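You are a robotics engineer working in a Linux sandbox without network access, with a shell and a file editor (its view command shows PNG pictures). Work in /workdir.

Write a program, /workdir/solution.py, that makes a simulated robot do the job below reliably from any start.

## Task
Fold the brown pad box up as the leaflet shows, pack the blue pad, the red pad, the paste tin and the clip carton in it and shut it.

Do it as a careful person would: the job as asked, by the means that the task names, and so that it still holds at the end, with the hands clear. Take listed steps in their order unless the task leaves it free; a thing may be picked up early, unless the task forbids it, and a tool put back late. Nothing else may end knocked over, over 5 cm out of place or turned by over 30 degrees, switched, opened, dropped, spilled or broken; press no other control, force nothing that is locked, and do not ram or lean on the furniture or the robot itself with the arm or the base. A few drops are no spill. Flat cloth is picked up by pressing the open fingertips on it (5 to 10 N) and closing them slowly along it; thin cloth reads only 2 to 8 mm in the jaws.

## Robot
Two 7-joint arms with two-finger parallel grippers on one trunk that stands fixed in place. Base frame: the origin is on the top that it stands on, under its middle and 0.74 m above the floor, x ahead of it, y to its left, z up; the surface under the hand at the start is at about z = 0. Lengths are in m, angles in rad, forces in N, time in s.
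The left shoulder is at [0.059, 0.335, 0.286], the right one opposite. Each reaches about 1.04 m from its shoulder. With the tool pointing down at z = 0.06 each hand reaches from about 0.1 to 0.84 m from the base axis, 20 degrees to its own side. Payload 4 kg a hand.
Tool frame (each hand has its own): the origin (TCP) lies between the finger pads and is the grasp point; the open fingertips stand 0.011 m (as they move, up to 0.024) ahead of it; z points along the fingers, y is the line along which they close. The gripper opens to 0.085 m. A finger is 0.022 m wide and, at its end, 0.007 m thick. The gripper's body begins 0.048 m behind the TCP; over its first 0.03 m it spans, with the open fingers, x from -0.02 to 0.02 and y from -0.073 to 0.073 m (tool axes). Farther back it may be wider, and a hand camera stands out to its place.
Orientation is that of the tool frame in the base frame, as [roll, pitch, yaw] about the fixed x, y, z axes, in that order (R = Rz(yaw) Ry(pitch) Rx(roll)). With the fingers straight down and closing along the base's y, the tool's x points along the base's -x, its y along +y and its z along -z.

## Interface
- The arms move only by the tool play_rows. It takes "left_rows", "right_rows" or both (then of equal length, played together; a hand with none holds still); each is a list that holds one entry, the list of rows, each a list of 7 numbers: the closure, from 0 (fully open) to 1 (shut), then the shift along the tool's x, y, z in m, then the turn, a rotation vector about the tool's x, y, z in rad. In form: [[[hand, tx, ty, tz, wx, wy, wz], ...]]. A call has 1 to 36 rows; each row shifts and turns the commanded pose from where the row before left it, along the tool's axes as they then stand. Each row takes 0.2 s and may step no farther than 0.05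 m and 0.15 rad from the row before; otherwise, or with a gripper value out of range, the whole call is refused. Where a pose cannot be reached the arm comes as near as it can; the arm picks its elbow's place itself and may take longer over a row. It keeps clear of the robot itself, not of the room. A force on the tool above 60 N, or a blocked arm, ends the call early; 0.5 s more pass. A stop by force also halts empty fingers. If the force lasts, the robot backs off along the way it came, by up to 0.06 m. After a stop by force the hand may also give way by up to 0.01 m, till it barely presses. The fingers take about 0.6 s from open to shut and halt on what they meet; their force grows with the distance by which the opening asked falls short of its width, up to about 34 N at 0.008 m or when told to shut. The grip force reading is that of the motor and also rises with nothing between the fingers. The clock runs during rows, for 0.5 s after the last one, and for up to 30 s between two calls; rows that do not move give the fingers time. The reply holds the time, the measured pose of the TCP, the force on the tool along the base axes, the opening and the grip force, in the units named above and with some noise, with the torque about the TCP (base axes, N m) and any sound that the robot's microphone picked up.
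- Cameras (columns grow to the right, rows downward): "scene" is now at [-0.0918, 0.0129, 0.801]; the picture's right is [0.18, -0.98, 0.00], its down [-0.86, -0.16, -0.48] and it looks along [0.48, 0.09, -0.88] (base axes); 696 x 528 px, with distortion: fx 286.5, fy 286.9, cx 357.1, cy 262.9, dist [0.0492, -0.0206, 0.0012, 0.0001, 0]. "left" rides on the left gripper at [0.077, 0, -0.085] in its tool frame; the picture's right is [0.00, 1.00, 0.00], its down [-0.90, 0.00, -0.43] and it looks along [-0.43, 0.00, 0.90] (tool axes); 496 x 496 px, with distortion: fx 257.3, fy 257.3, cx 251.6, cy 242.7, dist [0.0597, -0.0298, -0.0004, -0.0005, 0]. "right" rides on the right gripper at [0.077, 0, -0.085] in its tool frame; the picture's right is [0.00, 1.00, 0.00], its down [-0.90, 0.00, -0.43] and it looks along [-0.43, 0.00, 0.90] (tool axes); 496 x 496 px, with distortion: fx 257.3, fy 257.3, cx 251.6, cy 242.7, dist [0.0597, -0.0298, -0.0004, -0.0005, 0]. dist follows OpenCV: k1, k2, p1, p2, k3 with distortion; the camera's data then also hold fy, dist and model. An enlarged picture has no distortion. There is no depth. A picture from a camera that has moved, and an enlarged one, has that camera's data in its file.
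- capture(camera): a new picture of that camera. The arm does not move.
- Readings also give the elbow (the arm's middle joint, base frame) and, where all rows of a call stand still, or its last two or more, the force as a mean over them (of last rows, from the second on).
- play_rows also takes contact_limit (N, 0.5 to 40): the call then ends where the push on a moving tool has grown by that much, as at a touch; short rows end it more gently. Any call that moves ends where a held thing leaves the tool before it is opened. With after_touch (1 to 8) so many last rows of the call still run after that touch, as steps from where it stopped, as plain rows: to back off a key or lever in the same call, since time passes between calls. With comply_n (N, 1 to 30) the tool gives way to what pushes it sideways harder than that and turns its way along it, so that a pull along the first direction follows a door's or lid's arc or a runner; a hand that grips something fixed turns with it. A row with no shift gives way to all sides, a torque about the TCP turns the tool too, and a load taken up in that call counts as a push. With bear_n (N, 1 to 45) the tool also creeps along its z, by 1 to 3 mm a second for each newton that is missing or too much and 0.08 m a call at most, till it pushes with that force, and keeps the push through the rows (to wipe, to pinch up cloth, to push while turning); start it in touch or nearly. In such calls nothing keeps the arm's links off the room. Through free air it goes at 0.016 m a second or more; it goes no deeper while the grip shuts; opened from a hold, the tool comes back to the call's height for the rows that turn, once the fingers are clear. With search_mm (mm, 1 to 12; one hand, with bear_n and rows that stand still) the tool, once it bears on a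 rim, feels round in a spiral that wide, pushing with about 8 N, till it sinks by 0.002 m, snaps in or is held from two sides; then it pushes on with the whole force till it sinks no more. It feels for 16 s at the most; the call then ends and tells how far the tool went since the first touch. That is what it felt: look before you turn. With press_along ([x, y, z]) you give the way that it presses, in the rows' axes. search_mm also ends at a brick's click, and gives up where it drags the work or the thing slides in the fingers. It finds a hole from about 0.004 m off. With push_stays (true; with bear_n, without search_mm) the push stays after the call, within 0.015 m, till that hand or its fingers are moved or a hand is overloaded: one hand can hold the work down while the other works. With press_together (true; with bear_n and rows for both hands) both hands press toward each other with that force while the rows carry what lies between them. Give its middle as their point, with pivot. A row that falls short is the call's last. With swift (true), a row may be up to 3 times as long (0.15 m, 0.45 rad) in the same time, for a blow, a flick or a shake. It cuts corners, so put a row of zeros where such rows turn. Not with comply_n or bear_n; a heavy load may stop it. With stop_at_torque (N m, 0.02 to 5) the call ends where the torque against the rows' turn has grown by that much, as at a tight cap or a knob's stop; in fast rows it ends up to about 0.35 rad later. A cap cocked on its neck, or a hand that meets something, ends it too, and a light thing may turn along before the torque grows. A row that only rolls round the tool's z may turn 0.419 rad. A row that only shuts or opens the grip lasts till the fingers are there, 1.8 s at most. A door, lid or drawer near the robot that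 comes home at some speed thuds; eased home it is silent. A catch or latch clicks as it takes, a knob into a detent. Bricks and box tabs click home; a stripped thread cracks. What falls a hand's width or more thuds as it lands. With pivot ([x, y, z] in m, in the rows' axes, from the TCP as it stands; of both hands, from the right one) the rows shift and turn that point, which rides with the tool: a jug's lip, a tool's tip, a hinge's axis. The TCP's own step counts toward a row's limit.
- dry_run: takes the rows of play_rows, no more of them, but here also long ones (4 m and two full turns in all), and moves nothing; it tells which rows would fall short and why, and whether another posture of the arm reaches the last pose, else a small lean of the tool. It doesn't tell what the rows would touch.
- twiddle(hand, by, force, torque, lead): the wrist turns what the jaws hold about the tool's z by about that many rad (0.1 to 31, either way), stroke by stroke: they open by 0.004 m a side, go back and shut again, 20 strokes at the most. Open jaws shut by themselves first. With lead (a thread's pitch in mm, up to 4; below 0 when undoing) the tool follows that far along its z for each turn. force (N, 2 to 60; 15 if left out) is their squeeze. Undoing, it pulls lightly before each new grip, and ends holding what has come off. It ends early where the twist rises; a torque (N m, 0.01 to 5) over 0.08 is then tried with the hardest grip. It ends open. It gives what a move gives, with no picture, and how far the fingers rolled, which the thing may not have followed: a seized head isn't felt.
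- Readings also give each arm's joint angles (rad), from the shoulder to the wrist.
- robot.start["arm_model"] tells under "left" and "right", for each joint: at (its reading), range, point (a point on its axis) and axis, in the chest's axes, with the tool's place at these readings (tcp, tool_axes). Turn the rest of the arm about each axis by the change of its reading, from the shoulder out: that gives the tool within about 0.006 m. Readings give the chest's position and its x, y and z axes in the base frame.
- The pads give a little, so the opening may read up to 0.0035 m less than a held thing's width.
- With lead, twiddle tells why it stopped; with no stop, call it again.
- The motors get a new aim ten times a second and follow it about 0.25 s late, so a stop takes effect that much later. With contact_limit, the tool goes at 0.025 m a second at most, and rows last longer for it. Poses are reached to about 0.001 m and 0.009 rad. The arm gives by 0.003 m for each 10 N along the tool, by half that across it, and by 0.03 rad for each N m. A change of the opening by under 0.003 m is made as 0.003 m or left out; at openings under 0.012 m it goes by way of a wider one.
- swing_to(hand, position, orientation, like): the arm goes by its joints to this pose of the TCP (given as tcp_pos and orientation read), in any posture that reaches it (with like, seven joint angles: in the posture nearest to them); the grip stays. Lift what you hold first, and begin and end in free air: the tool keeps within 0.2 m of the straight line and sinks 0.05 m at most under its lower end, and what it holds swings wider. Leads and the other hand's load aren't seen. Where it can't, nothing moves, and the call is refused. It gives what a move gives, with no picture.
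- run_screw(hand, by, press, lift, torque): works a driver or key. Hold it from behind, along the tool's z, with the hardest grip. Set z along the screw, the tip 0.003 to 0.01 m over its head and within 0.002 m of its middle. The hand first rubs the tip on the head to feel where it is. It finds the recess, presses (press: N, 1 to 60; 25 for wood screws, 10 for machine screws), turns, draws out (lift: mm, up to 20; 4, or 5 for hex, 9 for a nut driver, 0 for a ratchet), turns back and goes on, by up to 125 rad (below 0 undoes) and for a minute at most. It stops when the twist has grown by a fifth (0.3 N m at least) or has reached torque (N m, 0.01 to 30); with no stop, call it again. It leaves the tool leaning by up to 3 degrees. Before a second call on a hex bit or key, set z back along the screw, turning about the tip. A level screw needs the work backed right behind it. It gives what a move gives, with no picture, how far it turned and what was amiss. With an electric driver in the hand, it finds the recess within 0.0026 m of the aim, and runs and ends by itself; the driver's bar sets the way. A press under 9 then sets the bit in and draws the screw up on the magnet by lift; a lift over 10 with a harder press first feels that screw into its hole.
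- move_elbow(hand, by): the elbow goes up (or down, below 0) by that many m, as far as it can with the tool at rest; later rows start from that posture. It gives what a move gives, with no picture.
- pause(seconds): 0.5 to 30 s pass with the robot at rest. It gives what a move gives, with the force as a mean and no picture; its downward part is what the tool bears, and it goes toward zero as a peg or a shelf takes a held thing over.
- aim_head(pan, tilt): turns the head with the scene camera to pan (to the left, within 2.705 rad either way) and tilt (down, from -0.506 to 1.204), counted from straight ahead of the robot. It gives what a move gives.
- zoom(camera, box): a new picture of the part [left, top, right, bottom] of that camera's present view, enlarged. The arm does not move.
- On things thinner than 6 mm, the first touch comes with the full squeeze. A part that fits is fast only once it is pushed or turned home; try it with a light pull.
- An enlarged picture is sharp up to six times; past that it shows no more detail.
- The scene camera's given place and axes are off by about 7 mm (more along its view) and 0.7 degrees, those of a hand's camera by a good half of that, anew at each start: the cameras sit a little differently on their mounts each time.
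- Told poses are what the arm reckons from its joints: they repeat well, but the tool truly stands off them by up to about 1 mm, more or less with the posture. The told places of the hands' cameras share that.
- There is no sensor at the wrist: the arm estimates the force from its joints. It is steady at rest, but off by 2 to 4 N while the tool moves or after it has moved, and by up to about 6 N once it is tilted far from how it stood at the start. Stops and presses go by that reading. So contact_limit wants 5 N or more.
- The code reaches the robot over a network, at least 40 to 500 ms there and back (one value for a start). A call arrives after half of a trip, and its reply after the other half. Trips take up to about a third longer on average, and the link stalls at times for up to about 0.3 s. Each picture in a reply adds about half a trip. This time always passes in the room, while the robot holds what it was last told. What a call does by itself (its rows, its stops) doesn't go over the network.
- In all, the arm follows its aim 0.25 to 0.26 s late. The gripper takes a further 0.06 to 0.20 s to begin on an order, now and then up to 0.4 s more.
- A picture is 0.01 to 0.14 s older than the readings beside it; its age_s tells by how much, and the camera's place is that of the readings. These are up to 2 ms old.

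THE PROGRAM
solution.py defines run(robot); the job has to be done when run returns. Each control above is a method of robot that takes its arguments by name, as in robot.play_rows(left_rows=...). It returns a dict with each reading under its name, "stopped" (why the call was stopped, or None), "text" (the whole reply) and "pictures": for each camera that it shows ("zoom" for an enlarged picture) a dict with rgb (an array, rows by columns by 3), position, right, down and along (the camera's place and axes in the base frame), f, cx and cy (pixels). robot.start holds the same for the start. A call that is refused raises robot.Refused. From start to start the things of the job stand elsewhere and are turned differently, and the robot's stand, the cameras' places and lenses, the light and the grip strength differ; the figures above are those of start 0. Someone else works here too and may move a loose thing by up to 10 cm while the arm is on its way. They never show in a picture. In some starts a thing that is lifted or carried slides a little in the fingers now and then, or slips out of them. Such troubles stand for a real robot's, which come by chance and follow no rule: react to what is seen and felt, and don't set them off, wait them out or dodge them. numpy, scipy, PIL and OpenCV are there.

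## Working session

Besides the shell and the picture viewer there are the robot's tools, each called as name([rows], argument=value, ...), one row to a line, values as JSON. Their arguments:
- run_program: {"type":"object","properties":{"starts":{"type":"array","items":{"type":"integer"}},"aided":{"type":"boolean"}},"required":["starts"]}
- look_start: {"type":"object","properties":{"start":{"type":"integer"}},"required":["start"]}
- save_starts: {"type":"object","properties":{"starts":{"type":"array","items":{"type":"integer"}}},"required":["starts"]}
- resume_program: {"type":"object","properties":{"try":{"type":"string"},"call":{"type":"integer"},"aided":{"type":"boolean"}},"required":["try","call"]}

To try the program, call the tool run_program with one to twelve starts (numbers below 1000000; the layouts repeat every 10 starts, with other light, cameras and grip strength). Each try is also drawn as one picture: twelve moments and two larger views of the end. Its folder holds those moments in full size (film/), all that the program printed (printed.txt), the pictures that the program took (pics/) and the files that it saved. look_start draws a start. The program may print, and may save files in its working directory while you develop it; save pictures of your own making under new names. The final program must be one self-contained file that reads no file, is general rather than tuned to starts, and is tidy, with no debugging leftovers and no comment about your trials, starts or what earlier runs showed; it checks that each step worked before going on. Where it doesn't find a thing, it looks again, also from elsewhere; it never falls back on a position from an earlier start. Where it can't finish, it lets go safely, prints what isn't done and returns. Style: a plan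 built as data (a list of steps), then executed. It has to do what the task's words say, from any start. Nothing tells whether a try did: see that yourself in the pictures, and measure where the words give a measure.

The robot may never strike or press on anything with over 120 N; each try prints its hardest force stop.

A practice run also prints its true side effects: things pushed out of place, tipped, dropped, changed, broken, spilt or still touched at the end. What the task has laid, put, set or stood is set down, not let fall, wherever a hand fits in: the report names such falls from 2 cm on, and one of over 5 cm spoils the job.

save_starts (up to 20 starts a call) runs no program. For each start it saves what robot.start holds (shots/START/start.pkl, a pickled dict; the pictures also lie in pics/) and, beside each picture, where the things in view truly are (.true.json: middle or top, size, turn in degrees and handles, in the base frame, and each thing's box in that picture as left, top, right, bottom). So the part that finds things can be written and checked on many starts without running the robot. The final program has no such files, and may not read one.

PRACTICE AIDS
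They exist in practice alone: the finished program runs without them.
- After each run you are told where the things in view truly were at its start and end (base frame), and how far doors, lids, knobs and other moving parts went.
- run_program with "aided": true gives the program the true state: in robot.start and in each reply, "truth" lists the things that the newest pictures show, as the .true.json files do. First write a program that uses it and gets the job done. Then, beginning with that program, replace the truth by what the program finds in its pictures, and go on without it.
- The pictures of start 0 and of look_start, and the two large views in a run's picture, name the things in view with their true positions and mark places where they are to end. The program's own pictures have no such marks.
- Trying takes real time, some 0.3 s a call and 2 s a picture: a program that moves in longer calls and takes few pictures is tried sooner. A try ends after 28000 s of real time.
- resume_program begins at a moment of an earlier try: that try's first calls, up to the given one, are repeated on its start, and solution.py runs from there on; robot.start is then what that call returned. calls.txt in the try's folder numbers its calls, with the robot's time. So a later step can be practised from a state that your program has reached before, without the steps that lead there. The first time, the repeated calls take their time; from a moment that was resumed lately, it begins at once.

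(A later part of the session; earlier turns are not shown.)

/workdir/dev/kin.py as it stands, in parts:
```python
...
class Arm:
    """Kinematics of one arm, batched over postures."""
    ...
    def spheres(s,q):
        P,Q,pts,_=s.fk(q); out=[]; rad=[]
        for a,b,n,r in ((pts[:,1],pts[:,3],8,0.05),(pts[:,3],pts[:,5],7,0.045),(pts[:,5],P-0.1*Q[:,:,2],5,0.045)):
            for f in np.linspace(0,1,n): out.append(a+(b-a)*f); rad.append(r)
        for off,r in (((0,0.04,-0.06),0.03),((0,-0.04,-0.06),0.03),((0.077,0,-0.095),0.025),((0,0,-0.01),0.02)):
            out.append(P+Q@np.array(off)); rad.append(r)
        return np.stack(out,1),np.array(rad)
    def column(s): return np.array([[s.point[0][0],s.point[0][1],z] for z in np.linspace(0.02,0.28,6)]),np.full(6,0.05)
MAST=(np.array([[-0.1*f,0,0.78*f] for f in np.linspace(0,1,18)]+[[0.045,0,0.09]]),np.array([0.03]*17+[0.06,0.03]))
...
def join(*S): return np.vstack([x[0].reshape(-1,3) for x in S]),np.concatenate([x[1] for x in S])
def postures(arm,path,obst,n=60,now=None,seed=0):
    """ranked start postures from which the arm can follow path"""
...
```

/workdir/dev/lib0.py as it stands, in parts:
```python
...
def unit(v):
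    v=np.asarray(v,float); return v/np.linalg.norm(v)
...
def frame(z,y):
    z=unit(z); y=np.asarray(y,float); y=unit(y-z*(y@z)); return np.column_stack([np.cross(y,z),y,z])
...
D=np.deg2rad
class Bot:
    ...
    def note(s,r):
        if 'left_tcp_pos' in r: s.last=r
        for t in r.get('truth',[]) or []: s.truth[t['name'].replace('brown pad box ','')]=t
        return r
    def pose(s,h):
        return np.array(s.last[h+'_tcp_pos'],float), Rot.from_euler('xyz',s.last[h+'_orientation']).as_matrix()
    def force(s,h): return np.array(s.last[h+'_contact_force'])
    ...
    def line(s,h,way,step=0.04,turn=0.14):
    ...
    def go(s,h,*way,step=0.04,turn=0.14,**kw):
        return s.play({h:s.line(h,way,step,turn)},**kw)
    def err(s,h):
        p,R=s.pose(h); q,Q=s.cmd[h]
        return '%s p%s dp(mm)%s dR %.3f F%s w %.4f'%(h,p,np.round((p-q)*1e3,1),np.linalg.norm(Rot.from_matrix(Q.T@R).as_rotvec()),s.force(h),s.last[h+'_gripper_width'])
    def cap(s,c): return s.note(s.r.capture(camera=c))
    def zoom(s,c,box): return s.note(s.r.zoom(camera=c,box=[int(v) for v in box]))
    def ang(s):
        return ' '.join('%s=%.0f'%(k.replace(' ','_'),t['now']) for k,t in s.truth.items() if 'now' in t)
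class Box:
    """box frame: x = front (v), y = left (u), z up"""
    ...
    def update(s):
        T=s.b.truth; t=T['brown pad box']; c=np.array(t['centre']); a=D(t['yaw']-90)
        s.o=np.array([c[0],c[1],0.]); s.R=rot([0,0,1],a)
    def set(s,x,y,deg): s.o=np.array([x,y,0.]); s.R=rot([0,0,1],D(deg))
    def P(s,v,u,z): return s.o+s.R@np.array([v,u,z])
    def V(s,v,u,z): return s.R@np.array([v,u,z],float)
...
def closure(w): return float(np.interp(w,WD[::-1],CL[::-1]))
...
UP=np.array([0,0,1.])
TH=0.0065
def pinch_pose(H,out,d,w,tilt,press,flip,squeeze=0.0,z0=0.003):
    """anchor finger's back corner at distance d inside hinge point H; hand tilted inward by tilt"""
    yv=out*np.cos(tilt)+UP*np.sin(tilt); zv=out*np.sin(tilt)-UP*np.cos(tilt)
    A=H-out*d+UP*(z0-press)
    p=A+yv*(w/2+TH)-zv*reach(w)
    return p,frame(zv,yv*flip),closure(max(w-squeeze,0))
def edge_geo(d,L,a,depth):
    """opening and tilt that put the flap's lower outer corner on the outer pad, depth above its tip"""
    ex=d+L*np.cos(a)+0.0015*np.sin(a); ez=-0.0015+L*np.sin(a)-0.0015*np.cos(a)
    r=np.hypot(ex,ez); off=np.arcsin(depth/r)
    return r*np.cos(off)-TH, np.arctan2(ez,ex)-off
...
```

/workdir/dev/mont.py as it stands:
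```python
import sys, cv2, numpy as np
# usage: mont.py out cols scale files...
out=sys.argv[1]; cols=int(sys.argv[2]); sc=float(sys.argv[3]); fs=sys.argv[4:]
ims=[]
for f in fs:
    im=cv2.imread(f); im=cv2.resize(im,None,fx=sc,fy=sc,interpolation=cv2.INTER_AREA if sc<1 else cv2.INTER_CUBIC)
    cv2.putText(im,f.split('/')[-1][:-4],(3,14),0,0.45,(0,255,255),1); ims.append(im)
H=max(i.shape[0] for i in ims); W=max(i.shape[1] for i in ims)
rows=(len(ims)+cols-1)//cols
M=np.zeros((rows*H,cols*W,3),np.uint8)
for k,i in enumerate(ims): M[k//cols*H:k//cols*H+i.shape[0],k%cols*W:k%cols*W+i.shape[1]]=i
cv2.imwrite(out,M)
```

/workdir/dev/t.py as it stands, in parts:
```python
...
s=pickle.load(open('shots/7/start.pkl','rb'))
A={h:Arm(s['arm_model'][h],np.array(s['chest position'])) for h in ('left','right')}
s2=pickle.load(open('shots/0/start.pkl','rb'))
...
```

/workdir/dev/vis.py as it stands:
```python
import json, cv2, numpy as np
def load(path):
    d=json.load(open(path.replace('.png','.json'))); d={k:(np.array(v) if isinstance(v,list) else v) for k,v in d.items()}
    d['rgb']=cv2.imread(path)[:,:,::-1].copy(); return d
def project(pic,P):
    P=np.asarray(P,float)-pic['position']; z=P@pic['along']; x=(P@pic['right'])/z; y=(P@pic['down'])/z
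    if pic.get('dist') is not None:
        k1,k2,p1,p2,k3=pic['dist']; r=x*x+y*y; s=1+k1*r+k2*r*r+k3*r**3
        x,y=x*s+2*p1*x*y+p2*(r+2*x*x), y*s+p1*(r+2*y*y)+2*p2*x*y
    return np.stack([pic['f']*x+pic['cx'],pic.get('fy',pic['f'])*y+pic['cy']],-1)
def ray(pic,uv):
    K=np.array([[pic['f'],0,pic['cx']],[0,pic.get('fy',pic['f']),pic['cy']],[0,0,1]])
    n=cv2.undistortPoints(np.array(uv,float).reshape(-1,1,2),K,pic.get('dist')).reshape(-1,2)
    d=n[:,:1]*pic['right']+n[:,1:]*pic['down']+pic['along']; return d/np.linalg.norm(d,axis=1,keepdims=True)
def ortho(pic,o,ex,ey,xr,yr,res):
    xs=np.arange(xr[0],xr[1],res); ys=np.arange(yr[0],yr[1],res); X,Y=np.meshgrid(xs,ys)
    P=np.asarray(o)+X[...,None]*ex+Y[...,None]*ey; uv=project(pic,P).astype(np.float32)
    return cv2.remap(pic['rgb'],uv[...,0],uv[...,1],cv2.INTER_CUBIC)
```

```bash
cd /workdir; cat >> dev/kin.py <<'EOF'
OTHER={'left':'right','right':'left'}
def arms(b):
    if not hasattr(b,'arm'):
        st=b.r.start
        b.arm={h:Arm(st['arm_model'][h],np.array(st['chest position'])) for h in OTHER} if 'arm_model' in st else {h:Arm(MODEL[h],np.array([0,0,0.2858])) for h in OTHER}
    return b.arm
def swing(b,h,path,alt=None):
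    A=arms(b); o=OTHER[h]; obst=join(MAST,A[o].column(),A[o].spheres(b.last[o+'_joint angles']))
    now=np.array(b.last[h+'_joint angles']); q,room,lim,miss=postures(A[h],path,obst,now=now)
    print('swing',h,'q',np.round(q[0],2),'room %.3f lim %.2f miss %.4f'%(room[0],lim[0],miss[0]))
    for k in range(0,30,6):
        try:
            r=b.note(b.r.swing_to(hand=h,position=[float(x) for x in path[0][0]],orientation=Rot.from_matrix(path[0][1]).as_euler('xyz').tolist(),like=q[k].tolist()))
            b.cmd[h]=(np.array(path[0][0]),path[0][1]); print('  got',np.round(r[h+'_joint angles'],2),r['stopped'],'t',r['t']); return True
        except b.r.Refused as e: print('  refused',e)
    return False
def probe(b,h,way):
    p,R=b.cmd[h]; rows=[]
    for q,Q,g in b.line(h,way,0.01)[:36]:
        rows.append([float(g)]+(R.T@(q-p)).tolist()+Rot.from_matrix(R.T@Q).as_rotvec().tolist()); p,R=q,Q
    return b.r.dry_run(**{h+'_rows':[rows]})['text']
EOF
python3 - <<'EOF'
import pickle
s=pickle.load(open('/workdir/shots/3/start.pkl','rb'))
open('/workdir/dev/model.py','w').write('MODEL='+repr(s['arm_model'])+'\n')
EOF
cat > dev/e5.py <<'EOF'
def run(robot):
    b=Bot(robot); B=Box(b); h='left'
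    def st(s):
        t=b.truth['brown pad box']; print(s,b.err(h),t['centre'],t['yaw'],t['tilt'],b.ang())
    def pry(H,out,d,L,fl,top=35):
        p,R,g=pinch_pose(H,out,d,0.085,D(-2),-0.01,fl); path=[]
        for a in np.arange(0,top+1,5):
            w,t=edge_geo(d,L,D(a),0.0005); path.append(pinch_pose(H,out,d,w,t+D(1),0.010,fl,0.005))
        if not swing(b,h,[(p+UP*0.1,R),(p,R)]+path): return
        b.go(h,(p,R,0),pinch_pose(H,out,d,0.085,0,0.01,fl)); st('down')
        b.go(h,path[0]); b.go(h,*path[1:]); b.cap('scene'); st('pried')
        p,R,g=pinch_pose(H,out,d,w,t,-0.002,fl,0)
        b.go(h,(p,R,closure(w+0.003)),(None,None,0),(None,),(p+UP*0.1,),step=0.02); st('off')
    pry(B.P(0.1137,0.025,0),B.V(1,0,0),0.04,0.041,1)
    print('mast probes')
    Rd=frame([0,0,-1],[0,1,0])
    swing(b,h,[(np.array([0.2,0,0.12]),Rd),(np.array([0.1,0,0.12]),Rd)])
    print(probe(b,h,[([-0.1,0,0.12],)]))
    print(probe(b,h,[([0.12,-0.1,0.05],),([-0.06,-0.12,0.05],)]))
    print(probe(b,h,[([0.06,-0.33,0.12],)]))
    B.update()
    pry(B.P(0.03,0.119,0),B.V(0,1,0),0.04,0.042,-1)
    B.update()
    Rp=frame([0,0,-1],B.V(1,0,0)); a=B.P(0.05,0.0,0.003+0.011)
    swing(b,h,[(a+UP*0.1,Rp),(a,Rp),(a+B.V(-0.05,0,0),Rp)])
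    b.go(h,(a+UP*0.01,Rp,0),(a-UP*0.003,)); st('press')
    for i in range(5):
        b.go(h,(b.cmd[h][0]+B.V(-0.012,0,0),),step=0.006); st('drag')
    b.go(h,(b.cmd[h][0]+UP*0.1,)); b.cap('scene'); b.zoom('scene',[240,240,460,460]); st('end')
EOF
cat dev/lib0.py dev/model.py dev/kin.py dev/e5.py > solution.py
```

```text
(no output)
```

run_program(starts=[7], aided=true)

```text
start 7: the program ran to its end; ended at 39 s after 25 calls; force stops 0; side effects: none; picture: runs/014_start7/film.png
truly, at the start (base frame, m): brown pad box middle [0.021, -0.182, 0.002], turned 43.0 degrees; blue pad middle [0.354, -0.043, 0.021], turned 50.0 degrees; brown pad box inside top [0.02, -0.181, 0.003], turned 43.0 degrees; red pad middle [0.297, 0.009, 0.021], turned 45.0 degrees; paste tin middle [0.238, 0.062, 0.023], turned 56.0 degrees; clip carton middle [0.183, 0.113, 0.023], turned 52.0 degrees; pad kit board middle [0.268, 0.035, 0.006], turned 48.0 degrees; brown pad box right front ear middle [0.184, -0.151, 0.002], turned to -0.0 degrees (shut 90.0, open 0.0); brown pad box inner wall middle [0.113, -0.281, 0.002], turned to -0.0 degrees (shut 90.0, open 0.0); brown pad box wall top middle [0.096, -0.263, 0.002], turned to -0.0 degrees (shut 90.0, open 0.0); brown pad box right side middle [0.125, -0.087, 0.002], turned to 0.0 degrees (shut 90.0, open 0.0); brown pad box front wall middle [0.079, -0.245, 0.002], turned to -0.0 degrees (shut 90.0, open 0.0)
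truly, at the end (base frame, m): brown pad box middle [-0.005, -0.16, 0.002], turned 43.0 degrees; blue pad middle [0.354, -0.043, 0.021], turned 50.0 degrees; red pad middle [0.297, 0.009, 0.021], turned 45.0 degrees; clip carton middle [0.183, 0.113, 0.023], turned 52.0 degrees; brown pad box front wall middle [0.053, -0.223, 0.002], turned to -0.0 degrees (shut 90.0, open 0.0); brown pad box wall top middle [0.07, -0.241, 0.002], turned to 0.1 degrees (shut 90.0, open 0.0); brown pad box inner wall middle [0.087, -0.259, 0.002], turned to 0.0 degrees (shut 90.0, open 0.0); brown pad box back wall middle [-0.064, -0.097, 0.002], turned to 0.0 degrees (shut 90.0, open 0.0); brown pad box right side middle [0.098, -0.064, 0.005], turned to 9.6 degrees (shut 90.0, open 0.0); brown pad box left side middle [-0.108, -0.256, 0.002], turned to 0.2 degrees (shut 90.0, open 0.0); brown pad box right front ear middle [0.157, -0.129, 0.005], turned to 0.1 degrees (shut 90.0, open 0.0); brown pad box left front ear middle [-0.048, -0.32, 0.002], turned to 0.1 degrees (shut 90.0, open 0.0); brown pad box left back ear middle [-0.166, -0.193, 0.002], turned to 0.2 degrees (shut 90.0, open 0.0); brown pad box lid middle [-0.119, -0.038, 0.002], turned to -0.0 degrees (shut 90.0, open 0.0); brown pad box right lid wing middle [-0.025, 0.053, 0.002], turned to 0.1 degrees (shut 90.0, open 0.0); brown pad box left lid wing middle [-0.216, -0.125, 0.002], turned to 0.0 degrees (shut 90.0, open 0.0)
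truly, parts that move: brown pad box right front ear turns from 90 (shut) to 0 (open) degrees: -0 at the start, -0 to 0.1 on the way, 0.1 at the end; brown pad box inner wall turns from 90 (shut) to 0 (open) degrees: -0 at the start, -0 to -0 on the way, 0 at the end; brown pad box wall top turns from 90 (shut) to 0 (open) degrees: -0 at the start, -0 to 0.1 on the way, 0.1 at the end; brown pad box right side turns from 90 (shut) to 0 (open) degrees: 0 at the start, 0 to 29.5 on the way, 9.6 at the end; brown pad box front wall turns from 90 (shut) to 0 (open) degrees: -0 at the start, -0 to 0.2 on the way, -0 at the end; brown pad box right back ear turns from 90 (shut) to 0 (open) degrees: 0 at the start, 0 to 0 on the way, 0 at the end; brown pad box right lid wing turns from 90 (shut) to 0 (open) degrees: 0 at the start, 0 to 0.1 on the way, 0.1 at the end; brown pad box back wall turns from 90 (shut) to 0 (open) degrees: -0 at the start, -0 to -0 on the way, 0 at the end
d=0 left_side=0
off left p[ 0.1258 -0.1255  0.1322] dp(mm)[-0.2 -0.4  0.5] dR 0.006 F[-0.4  0.7  0. ] w 0.0853 [0.019, -0.186, 0.002] 43.0 0 right_front_ear=0 inner_wall=-0 wall_top=-0 right_side=10 front_wall=0 right_back_ear=0 right_lid_wing=0 back_wall=0 lid=-0 left_side=0
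swing left q [ 1.55  0.76 -0.06  1.38  0.05  1.   -2.37] room 0.001 lim 0.61 miss 0.0000
  got [ 1.56  0.76 -0.04  1.38  0.04  1.   -2.36] None t 28.5
press left p[ 0.0527 -0.2232  0.0138] dp(mm)[-0.4 -0.6  2.8] dR 0.005 F[-0.5  0.5  6.4] w 0.0855 [0.019, -0.186, 0.002] 43.0 0 right_front_ear=0 inner_wall=-0 wall_top=0 right_side=10 front_wall=-0 right_back_ear=0 right_lid_wing=0 back_wall=0 lid=-0 left_side=0 left_front_ear=0 left_back_ear=0
drag left p[ 0.0465 -0.2164  0.0136] dp(mm)[ 1.6 -2.6  2.6] dR 0.007 F[ 2.  -2.2  4.6] w 0.0860 [0.016, -0.183, 0.002] 43.0 0 right_front_ear=0 inner_wall=0 wall_top=0 right_side=10 front_wall=-0 right_back_ear=0 right_lid_wing=0 back_wall=-0 lid=0 left_side=0 left_front_ear=0 left_back_ear=0
drag left p[ 0.0379 -0.2074  0.0135] dp(mm)[ 1.2 -2.4  2.5] dR 0.011 F[ 1.6 -1.3  5.1] w 0.0860 [0.012, -0.178, 0.002] 43.0 0 right_front_ear=0 inner_wall=0 wall_top=0 right_side=10 front_wall=-0 right_back_ear=0 right_lid_wing=0 back_wall=0 lid=-0 left_side=0 left_front_ear=0 left_back_ear=0
drag left p[ 0.03   -0.1987  0.0136] dp(mm)[ 1.5 -2.5  2.6] dR 0.009 F[ 0.4 -2.6  5.1] w 0.0860 [0.006, -0.172, 0.002] 43.0 0 right_front_ear=0 inner_wall=0 wall_top=0 right_side=10 front_wall=-0 right_back_ear=0 right_lid_wing=0 back_wall=-0 lid=0 left_side=0 left_front_ear=0 left_back_ear=0
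drag left p[ 0.0217 -0.1897  0.0136] dp(mm)[ 1.3 -2.2  2.6] dR 0.009 F[ 1.3 -1.9  4.5] w 0.0860 [0.0, -0.166, 0.002] 43.0 0 right_front_ear=0 inner_wall=0 wall_top=0 right_side=10 front_wall=-0 right_back_ear=0 right_lid_wing=0 back_wall=0 lid=-0 left_side=0 left_front_ear=0 left_back_ear=0
drag left p[ 0.0138 -0.1805  0.0136] dp(mm)[ 1.6 -1.8  2.6] dR 0.009 F[ 0.2 -2.8  5.4] w 0.0860 [-0.005, -0.16, 0.002] 43.0 0 right_front_ear=0 inner_wall=0 wall_top=0 right_side=10 front_wall=0 right_back_ear=0 right_lid_wing=0 back_wall=0 lid=-0 left_side=0 left_front_ear=0 left_back_ear=0
end left p[ 0.0117 -0.1782  0.1111] dp(mm)[-0.5  0.5  0.1] dR 0.003 F[-0.1 -0.5 -2.3] w 0.0853 [-0.005, -0.16, 0.002] 43.0 0 right_front_ear=0 inner_wall=0 wall_top=0 right_side=10 front_wall=-0 right_back_ear=0 right_lid_wing=0 back_wall=0 lid=-0 left_side=0 left_front_ear=0 left_back_ear=0 left_lid_wing=0
```

```bash
cd /workdir; cut -c1-260 runs/014_start7/printed.txt | head -40; ls runs/014_start7/pics
```

```text
swing left q [ 1.41  0.84 -0.08  1.17  0.04  1.16 -2.23] room 0.003 lim 0.57 miss 0.0000
  refused it found no way there; nothing moved
  refused it found no way there; nothing moved
  refused it found no way there; nothing moved
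  refused it found no way there; nothing moved
  refused it found no way there; nothing moved
mast probes
swing left q [ 1.    0.41 -0.21  2.06  0.13  0.68  1.84] room -0.001 lim 0.39 miss 0.0000
  got [ 1.01  0.4  -0.2   2.07  0.13  0.68  1.84] None t 4.8
left hand would fall short: row 13, 14, 15, 16, 17, 18, 19, 20, 21, 22, 23, 24, 25, 26, 27, 28, 29, 30, 31 (row 13: the arm would meet the robot's body; short by 0.01 m and 0.0 rad; no clear posture reaches the last pose from here; it does with the tool turned
every row is in reach
left hand would fall short: row 24, 25, 26, 27, 28, 29, 30, 31, 32, 33, 34, 35, 36 (row 24: the arm would meet the robot's body; short by 0.007 m and 0.0 rad; no clear posture reaches the last pose from here)
swing left q [ 1.23  0.56 -0.22  1.77  0.12  0.81 -0.68] room 0.054 lim 0.68 miss 0.0000
  got [ 1.23  0.56 -0.22  1.77  0.13  0.8  -0.69] None t 14.4
down left p[ 0.1328 -0.1184  0.0112] dp(mm)[-2.3 -1.8  6.9] dR 0.009 F[-5.   2.1 14.2] w 0.0867 [0.022, -0.182, 0.002] 43.0 0 right_front_ear=0 inner_wall=-0 wall_top=-0 right_side=0 front_wall=0 right_back_ear=0 right_lid_wing=0 back_wall=0 lid=0
pried left p[ 0.1282 -0.1257  0.0267] dp(mm)[ 2.6 -0.3  6.4] dR 0.012 F[ 1.6  4.4 14.4] w 0.0725 [0.022, -0.184, 0.002] 43.0 0 right_front_ear=0 inner_wall=-0 wall_top=-0 right_side=29 front_wall=0 right_back_ear=0 right_lid_wing=0 back_wall=0 lid=0 left_side=
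off left p[ 0.1258 -0.1255  0.1322] dp(mm)[-0.2 -0.4  0.5] dR 0.006 F[-0.4  0.7  0. ] w 0.0853 [0.019, -0.186, 0.002] 43.0 0 right_front_ear=0 inner_wall=-0 wall_top=-0 right_side=10 front_wall=0 right_back_ear=0 right_lid_wing=0 back_wall=0 lid=-0 left_side=0
swing left q [ 1.55  0.76 -0.06  1.38  0.05  1.   -2.37] room 0.001 lim 0.61 miss 0.0000
  got [ 1.56  0.76 -0.04  1.38  0.04  1.   -2.36] None t 28.5
press left p[ 0.0527 -0.2232  0.0138] dp(mm)[-0.4 -0.6  2.8] dR 0.005 F[-0.5  0.5  6.4] w 0.0855 [0.019, -0.186, 0.002] 43.0 0 right_front_ear=0 inner_wall=-0 wall_top=0 right_side=10 front_wall=-0 right_back_ear=0 right_lid_wing=0 back_wall=0 lid=-0 left_side
drag left p[ 0.0465 -0.2164  0.0136] dp(mm)[ 1.6 -2.6  2.6] dR 0.007 F[ 2.  -2.2  4.6] w 0.0860 [0.016, -0.183, 0.002] 43.0 0 right_front_ear=0 inner_wall=0 wall_top=0 right_side=10 front_wall=-0 right_back_ear=0 right_lid_wing=0 back_wall=-0 lid=0 left_side=0
drag left p[ 0.0379 -0.2074  0.0135] dp(mm)[ 1.2 -2.4  2.5] dR 0.011 F[ 1.6 -1.3  5.1] w 0.0860 [0.012, -0.178, 0.002] 43.0 0 right_front_ear=0 inner_wall=0 wall_top=0 right_side=10 front_wall=-0 right_back_ear=0 right_lid_wing=0 back_wall=0 lid=-0 left_side=0
drag left p[ 0.03   -0.1987  0.0136] dp(mm)[ 1.5 -2.5  2.6] dR 0.009 F[ 0.4 -2.6  5.1] w 0.0860 [0.006, -0.172, 0.002] 43.0 0 right_front_ear=0 inner_wall=0 wall_top=0 right_side=10 front_wall=-0 right_back_ear=0 right_lid_wing=0 back_wall=-0 lid=0 left_side=0
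drag left p[ 0.0217 -0.1897  0.0136] dp(mm)[ 1.3 -2.2  2.6] dR 0.009 F[ 1.3 -1.9  4.5] w 0.0860 [0.0, -0.166, 0.002] 43.0 0 right_front_ear=0 inner_wall=0 wall_top=0 right_side=10 front_wall=-0 right_back_ear=0 right_lid_wing=0 back_wall=0 lid=-0 left_side=0 l
drag left p[ 0.0138 -0.1805  0.0136] dp(mm)[ 1.6 -1.8  2.6] dR 0.009 F[ 0.2 -2.8  5.4] w 0.0860 [-0.005, -0.16, 0.002] 43.0 0 right_front_ear=0 inner_wall=0 wall_top=0 right_side=10 front_wall=0 right_back_ear=0 right_lid_wing=0 back_wall=0 lid=-0 left_side=0 
end left p[ 0.0117 -0.1782  0.1111] dp(mm)[-0.5  0.5  0.1] dR 0.003 F[-0.1 -0.5 -2.3] w 0.0853 [-0.005, -0.16, 0.002] 43.0 0 right_front_ear=0 inner_wall=0 wall_top=0 right_side=10 front_wall=-0 right_back_ear=0 right_lid_wing=0 back_wall=0 lid=-0 left_side=0 
000_left.json
000_left.png
000_right.json
000_right.png
000_scene.json
000_scene.png
017_scene.json
017_scene.png
029_scene.json
029_scene.png
030_zoom.json
030_zoom.png
```

View /workdir/runs/014_start7/film.png

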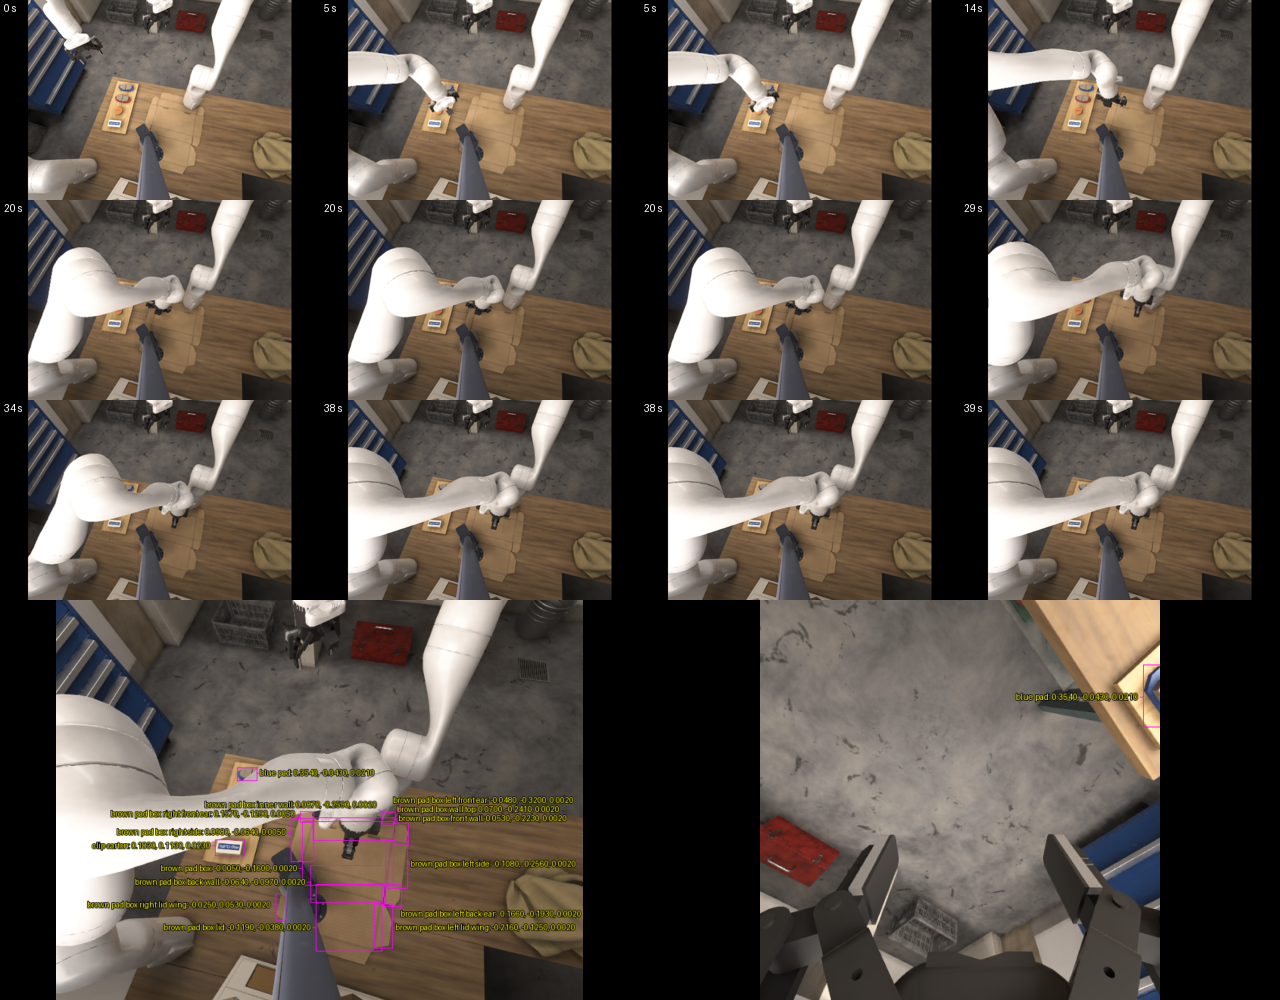

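```bash
cd /workdir; cat > dev/t.py <<'EOF'
import sys; sys.path.insert(0,'dev')
from vis import *
ims=[]
for s in (3,5,7,8,4,1):
    pic=load(f'shots/{s}/pics/000_scene.png')
    res=0.003
    # image: up = +x, left = +y
    im=ortho(pic,[0,0,0],np.array([0,-1,0.]),np.array([-1,0,0.]),(-0.6,0.9),(-0.6,0.75),res)
    im=np.clip((im/255.)**0.7*255,0,255).astype(np.uint8)[:,:,::-1].copy()
    px=lambda x,y:(int((-y+0.6)/res),int((-x+0.6)/res))
    for x in np.arange(-0.7,0.61,0.1):
        for y in np.arange(-0.9,0.61,0.1): cv2.circle(im,px(x,y),1,(0,255,255),-1)
    for c,r in (((0,0),0.05),((0.06,-0.33),0.046),((0.06,0.33),0.046),((0.06,-0.33),0.243)): cv2.circle(im,px(*c),int(r/res),(0,0,255),1)
    cv2.putText(im,str(s),(5,20),0,0.7,(0,255,0),2); ims.append(im)
cv2.imwrite('dev/m.png',np.vstack([np.hstack(ims[:3]),np.hstack(ims[3:])]))
EOF
python3 dev/t.py
```

```text
(no output)
```

View /workdir/dev/m.png

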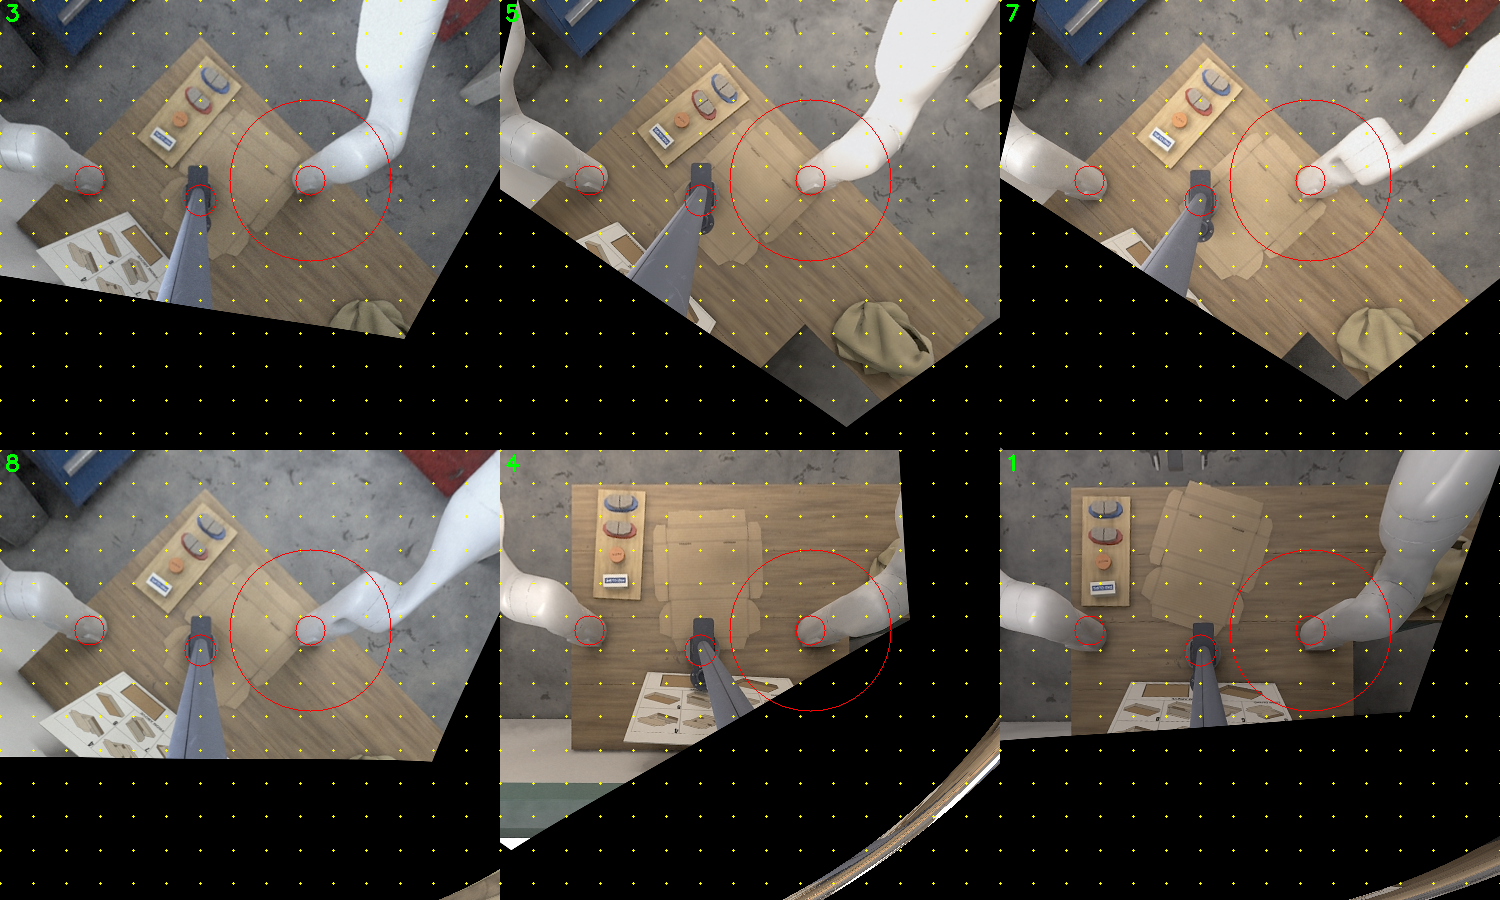

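```bash
cd /workdir; cat >> dev/kin.py <<'EOF'
CAM=np.array([0.077,0,-0.085]); CAMT=np.array([[0,1,0],[-0.9027,0,-0.4303],[-0.4303,0,0.9027]]).T
def eye(at,target,down):
    al=unit(np.asarray(target,float)-at); down=np.asarray(down,float); down=unit(down-al*(down@al))
    R=np.column_stack([np.cross(down,al),down,al])@CAMT.T
    return np.asarray(at,float)-R@CAM,R
EOF
cat > dev/e6.py <<'EOF'
def run(robot):
    b=Bot(robot); B=Box(b); B.set(0.2637,-0.018,1.8); h='right'
    def st(s,name):
        t=b.truth['brown pad box']; p,R=b.pose(h); q,Q=b.cmd[h]
        print(s,'dp',np.round(B.R.T@(p-q)*1e3,1),'F',np.round(B.R.T@b.force(h),1),'w',b.last[h+'_gripper_width'],b.last[h+'_grip_force'],'ang',[b.truth[n]['now'] for n in name],t['centre'],t['yaw'],t['tilt'])
    for hh,at in (('left',[0.12,0.22,0.25]),('left',[0.25,0.3,0.12]),('right',[0.2,-0.22,0.3])):
        if swing(b,hh,[eye(np.array(at),[-0.03,0,0.2],-UP)]): b.cap(hh)
    Rd=frame([0,0,-1],[0,1,0])
    swing(b,'left',[(np.array([0.35,0.45,0.25]),Rd)])
    def pry(H,out,d,L,fl,name,tops,press=0.011,sq=0.004):
        w0=d+L-TH; A=np.arange(0,tops[-1]+1,5); path=[]
        for a in A:
            w,t=edge_geo(d,L,D(a),0.0005); path.append(pinch_pose(H,out,d,w,t+D(1),press,fl,sq))
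        p,R,g=pinch_pose(H,out,d,w0+0.008,D(-2),-0.01,fl)
        if not swing(b,h,[(p+UP*0.08,R),(p,R)]+path): return
        b.go(h,(p,R,g),(p,R,g),pinch_pose(H,out,d,w0+0.008,0,press,fl)); st('down',name)
        k=0
        for top in tops:
            n=int(top/5)+1; b.go(h,*path[k:n]); k=n; st('to %d tilt %.0f'%(top,np.rad2deg(t)),name)
        p,R,g=pinch_pose(H,out,d,w,t,-0.002,fl,0)
        b.go(h,(p,R,closure(w+0.003)),(None,None,closure(w+0.03)),(None,),(p+UP*0.06,),step=0.02); b.cap('scene'); st('off',name)
    pry(B.P(0,-0.119,0),B.V(0,-1,0),0.006,0.042,-1,['left side'],[0,20,35,45,55])
    B.update()
    pry(B.P(0.1137,0,0),B.V(1,0,0),0.005,0.041,1,['front wall','wall top','inner wall'],[0,20,35,45,55])
    B.update()
    pry(B.P(0,0.119,0),B.V(0,1,0),0.015,0.042,1,['right side'],[0,20,35,45,55,65])
EOF
cat dev/lib0.py dev/model.py dev/kin.py dev/e6.py > solution.py
```

```text
(no output)
```

run_program(starts=[4], aided=true)

```text
start 4: the program ran to its end; ended at 74 s after 44 calls; force stops 0; side effects: none; picture: runs/015_start4/film.png
truly, at the start (base frame, m): brown pad box middle [0.264, -0.018, 0.002], turned 92.0 degrees; blue pad middle [0.43, 0.238, 0.021], turned 89.0 degrees; brown pad box inside top [0.262, -0.018, 0.003], turned 92.0 degrees; red pad middle [0.353, 0.242, 0.021], turned 84.0 degrees; paste tin middle [0.274, 0.246, 0.023], turned 95.0 degrees; clip carton middle [0.199, 0.249, 0.023], turned 91.0 degrees; brown pad box inner wall middle [0.399, -0.014, 0.002], turned to -0.0 degrees (shut 90.0, open 0.0); brown pad box wall top middle [0.374, -0.015, 0.002], turned to -0.0 degrees (shut 90.0, open 0.0); brown pad box front wall middle [0.35, -0.015, 0.002], turned to -0.0 degrees (shut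 90.0, open 0.0); brown pad box left front ear middle [0.356, -0.156, 0.002], turned to -0.0 degrees (shut 90.0, open 0.0); brown pad box right front ear middle [0.347, 0.125, 0.002], turned to -0.0 degrees (shut 90.0, open 0.0); brown pad box left side middle [0.268, -0.159, 0.002], turned to 0.0 degrees (shut 90.0, open 0.0); brown pad box right side middle [0.259, 0.122, 0.002], turned to 0.0 degrees (shut 90.0, open 0.0); pad kit board middle [0.314, 0.244, 0.006], turned 87.0 degrees; brown pad box back wall middle [0.178, -0.021, 0.002], turned to -0.0 degrees (shut 90.0, open 0.0); brown pad box left back ear middle [0.183, -0.161, 0.002], turned to 0.0 degrees (shut 90.0, open 0.0)
truly, at the end (base frame, m): brown pad box middle [0.26, -0.014, 0.002], turned 92.0 degrees; blue pad middle [0.43, 0.238, 0.021], turned 89.0 degrees; brown pad box inside top [0.258, -0.014, 0.003], turned 92.0 degrees; red pad middle [0.353, 0.242, 0.021], turned 84.0 degrees; paste tin middle [0.274, 0.246, 0.023], turned 95.0 degrees; clip carton middle [0.199, 0.249, 0.023], turned 91.0 degrees; brown pad box right side middle [0.256, 0.126, 0.005], turned to 9.5 degrees (shut 90.0, open 0.0); brown pad box right back ear middle [0.171, 0.124, 0.005], turned to 0.4 degrees (shut 90.0, open 0.0); brown pad box right front ear middle [0.344, 0.129, 0.005], turned to 0.1 degrees (shut 90.0, open 0.0); brown pad box front wall middle [0.346, -0.012, 0.002], turned to 0.3 degrees (shut 90.0, open 0.0); brown pad box back wall middle [0.174, -0.016, 0.002], turned to 0.0 degrees (shut 90.0, open 0.0); pad kit board middle [0.314, 0.244, 0.006], turned 87.0 degrees; brown pad box wall top middle [0.371, -0.011, 0.002], turned to -0.0 degrees (shut 90.0, open 0.0); brown pad box right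 lid wing middle [0.087, 0.112, 0.002], turned to 0.0 degrees (shut 90.0, open 0.0); brown pad box inner wall middle [0.395, -0.01, 0.002], turned to 0.6 degrees (shut 90.0, open 0.0); brown pad box lid middle [0.094, -0.019, 0.002], turned to -0.0 degrees (shut 90.0, open 0.0)
truly, parts that move: brown pad box inner wall turns from 90 (shut) to 0 (open) degrees: -0 at the start, -0 to 0.8 on the way, 0.6 at the end; brown pad box wall top turns from 90 (shut) to 0 (open) degrees: -0 at the start, -0.5 to -0 on the way, -0 at the end; brown pad box front wall turns from 90 (shut) to 0 (open) degrees: -0 at the start, -0.3 to 0.5 on the way, 0.3 at the end; brown pad box left front ear turns from 90 (shut) to 0 (open) degrees: -0 at the start, -0 to 0.1 on the way, 0.1 at the end; brown pad box right front ear turns from 90 (shut) to 0 (open) degrees: -0 at the start, -0 to 0.1 on the way, 0.1 at the end; brown pad box left side turns from 90 (shut) to 0 (open) degrees: 0 at the start, 0 to 50.3 on the way, 21.4 at the end; brown pad box right side turns from 90 (shut) to 0 (open) degrees: 0 at the start, 0 to 30.1 on the way, 9.5 at the end; brown pad box back wall turns from 90 (shut) to 0 (open) degrees: -0 at the start, -0 to 0.2 on the way, 0 at the end
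5.7 27.2] w 0.0397 16.3 ang [31.1] [0.265, -0.019, 0.002] 92.0 0
to 45 tilt 45 dp [ 0.5 -3.7  8.9] F [-1.5 -4.6 26.6] w 0.0384 12.7 ang [40.7] [0.265, -0.019, 0.002] 92.0 0
to 55 tilt 45 dp [ 0.2 -4.5  9.7] F [-1.6 -3.4 27.9] w 0.0368 12.1 ang [50.3] [0.265, -0.019, 0.002] 91.0 0
off dp [0.3 0.1 0.1] F [-0.4  4.1  1.8] w 0.0675 0.0 ang [21.4] [0.263, -0.008, 0.002] 92.0 0
swing right q [ 0.28  0.76 -0.77  1.65  0.58  1.    0.36] room 0.102 lim 0.29 miss 0.0000
  got [ 0.3   0.75 -0.74  1.65  0.55  0.99  0.39] None t 33.2
down dp [-2.1  0.   9. ] F [-6.  -2.8 20. ] w 0.0496 6.2 ang [-0.3, 0.0, 0.3] [0.263, -0.008, 0.002] 92.0 0
to 0 tilt 46 dp [ 2.8  0.7 11.2] F [ 1.2 -2.6 22.4] w 0.0384 9.4 ang [-0.3, -0.5, 0.8] [0.265, -0.007, 0.002] 92.0 0
STOP stopped in row 4 (right hand): the held thing left the tool; the commanded pose is now the measured one
to 20 tilt 46 dp [0. 0. 0.] F [-0.   1.8  3. ] w 0.0368 0.1 ang [-0.1, -0.1, 0.7] [0.272, -0.007, 0.002] 92.0 0
to 35 tilt 46 dp [-0.9 -0.6  1. ] F [0.2 3.3 4.6] w 0.0355 0.1 ang [-0.0, -0.1, 0.7] [0.272, -0.007, 0.002] 92.0 0
to 45 tilt 46 dp [-0.1 -0.2  1.3] F [-1.7  3.4  4.9] w 0.0352 0.0 ang [-0.0, -0.0, 0.7] [0.27, -0.007, 0.002] 92.0 0
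to 55 tilt 46 dp [0.3 0.5 1.3] F [-0.9  2.6  3.4] w 0.0336 0.0 ang [-0.0, -0.0, 0.7] [0.269, -0.007, 0.002] 92.0 0
off dp [-1.2  0.   0.1] F [-1.4  3.  -0.5] w 0.0666 0.1 ang [-0.0, -0.0, 0.7] [0.262, -0.008, 0.002] 92.0 0
swing right q [ 1.36  0.69  0.31  1.56 -0.22  0.96  2.19] room 0.086 lim 0.18 miss 0.0001
  got [ 1.36  0.69  0.3   1.56 -0.21  0.96  2.18] None t 58.3
down dp [ 0.6 -1.5  8.6] F [-3.  -5.1 19.2] w 0.0605 7.4 ang [0.1] [0.262, -0.008, 0.002] 92.0 0
to 0 tilt 46 dp [ 0.9  2.5 10.9] F [-0.3 -0.1 21.3] w 0.0493 10.9 ang [0.1] [0.262, -0.007, 0.002] 92.0 0
to 20 tilt 46 dp [0.4 3.  9.5] F [-2.9  2.6 17.9] w 0.0483 12.0 ang [17.2] [0.262, -0.007, 0.002] 92.0 0
to 35 tilt 46 dp [0.7 4.  8.9] F [-3.3  3.4 16.7] w 0.0467 8.7 ang [30.1] [0.262, -0.007, 0.002] 92.0 0
STOP stopped in row 2 (right hand): the held thing left the tool; the commanded pose is now the measured one
to 45 tilt 46 dp [0. 0. 0.] F [-2.   3.3  1.9] w 0.0442 0.1 ang [9.5] [0.262, -0.006, 0.002] 92.0 0
to 55 tilt 46 dp [ 0.8 -0.3  0.7] F [0.2 1.4 2.4] w 0.0422 0.1 ang [9.5] [0.262, -0.005, 0.002] 92.0 0
to 65 tilt 46 dp [0.6 0.5 1.5] F [-0.9  3.2  2.8] w 0.04 0.2 ang [9.5] [0.261, -0.006, 0.002] 92.0 0
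off dp [-0.3 -1.2 -0.9] F [-0.6  1.6 -1.1] w 0.0733 0.1 ang [9.5] [0.26, -0.014, 0.002] 92.0 0
```

```bash
cd /workdir; head -20 runs/015_start4/printed.txt; ls runs/015_start4/pics; python3 dev/mont.py dev/m.png 3 1 runs/015_start4/pics/00[1-9]_left.png runs/015_start4/pics/00[1-9]_right.png
```

```text
swing left q [-0.17  1.49  0.14  2.53 -0.75  1.27 -2.45] room 0.019 lim 0.00 miss 0.0000
  refused it found no way there; nothing moved
  refused it found no way there; nothing moved
  refused it found no way there; nothing moved
  refused it found no way there; nothing moved
  refused it found no way there; nothing moved
swing left q [-0.22  1.74  0.02  1.81 -0.48  1.87 -2.88] room -0.120 lim 0.17 miss 0.0000
  refused it found no way there; nothing moved
  refused it found no way there; nothing moved
  refused it found no way there; nothing moved
  refused it found no way there; nothing moved
  refused it found no way there; nothing moved
swing right q [-0.67  1.26 -0.72  2.3  -0.4   1.16  2.64] room 0.057 lim 0.23 miss 0.0000
  refused it found no way there; nothing moved
  refused it found no way there; nothing moved
  refused it found no way there; nothing moved
  refused it found no way there; nothing moved
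  refused it found no way there; nothing moved
swing left q [ 0.77  0.17  1.35  2.   -0.19  1.11 -2.48] room 0.178 lim 0.53 miss 0.0000
  got [ 0.76  0.17  1.34  2.   -0.18  1.11 -2.49] None t 10.0
000_left.json
000_left.png
000_right.json
000_right.png
000_scene.json
000_scene.png
029_scene.json
029_scene.png
041_scene.json
041_scene.png
054_scene.json
054_scene.png[ WARN:0@0.024] global loadsave.cpp:275 findDecoder imread_('runs/015_start4/pics/00[1-9]_left.png'): can't open/read file: check file path/integrity
Traceback (most recent call last):
  File "/workdir/dev/mont.py", line 6, in <module>
    im=cv2.imread(f); im=cv2.resize(im,None,fx=sc,fy=sc,interpolation=cv2.INTER_AREA if sc<1 else cv2.INTER_CUBIC)
                         ~~~~~~~~~~^^^^^^^^^^^^^^^^^^^^^^^^^^^^^^^^^^^^^^^^^^^^^^^^^^^^^^^^^^^^^^^^^^^^^^^^^^^^^^^
cv2.error: OpenCV(4.12.0) /io/opencv/modules/imgproc/src/resize.cpp:4208: error: (-215:Assertion failed) !ssize.empty() in function 'resize'
```

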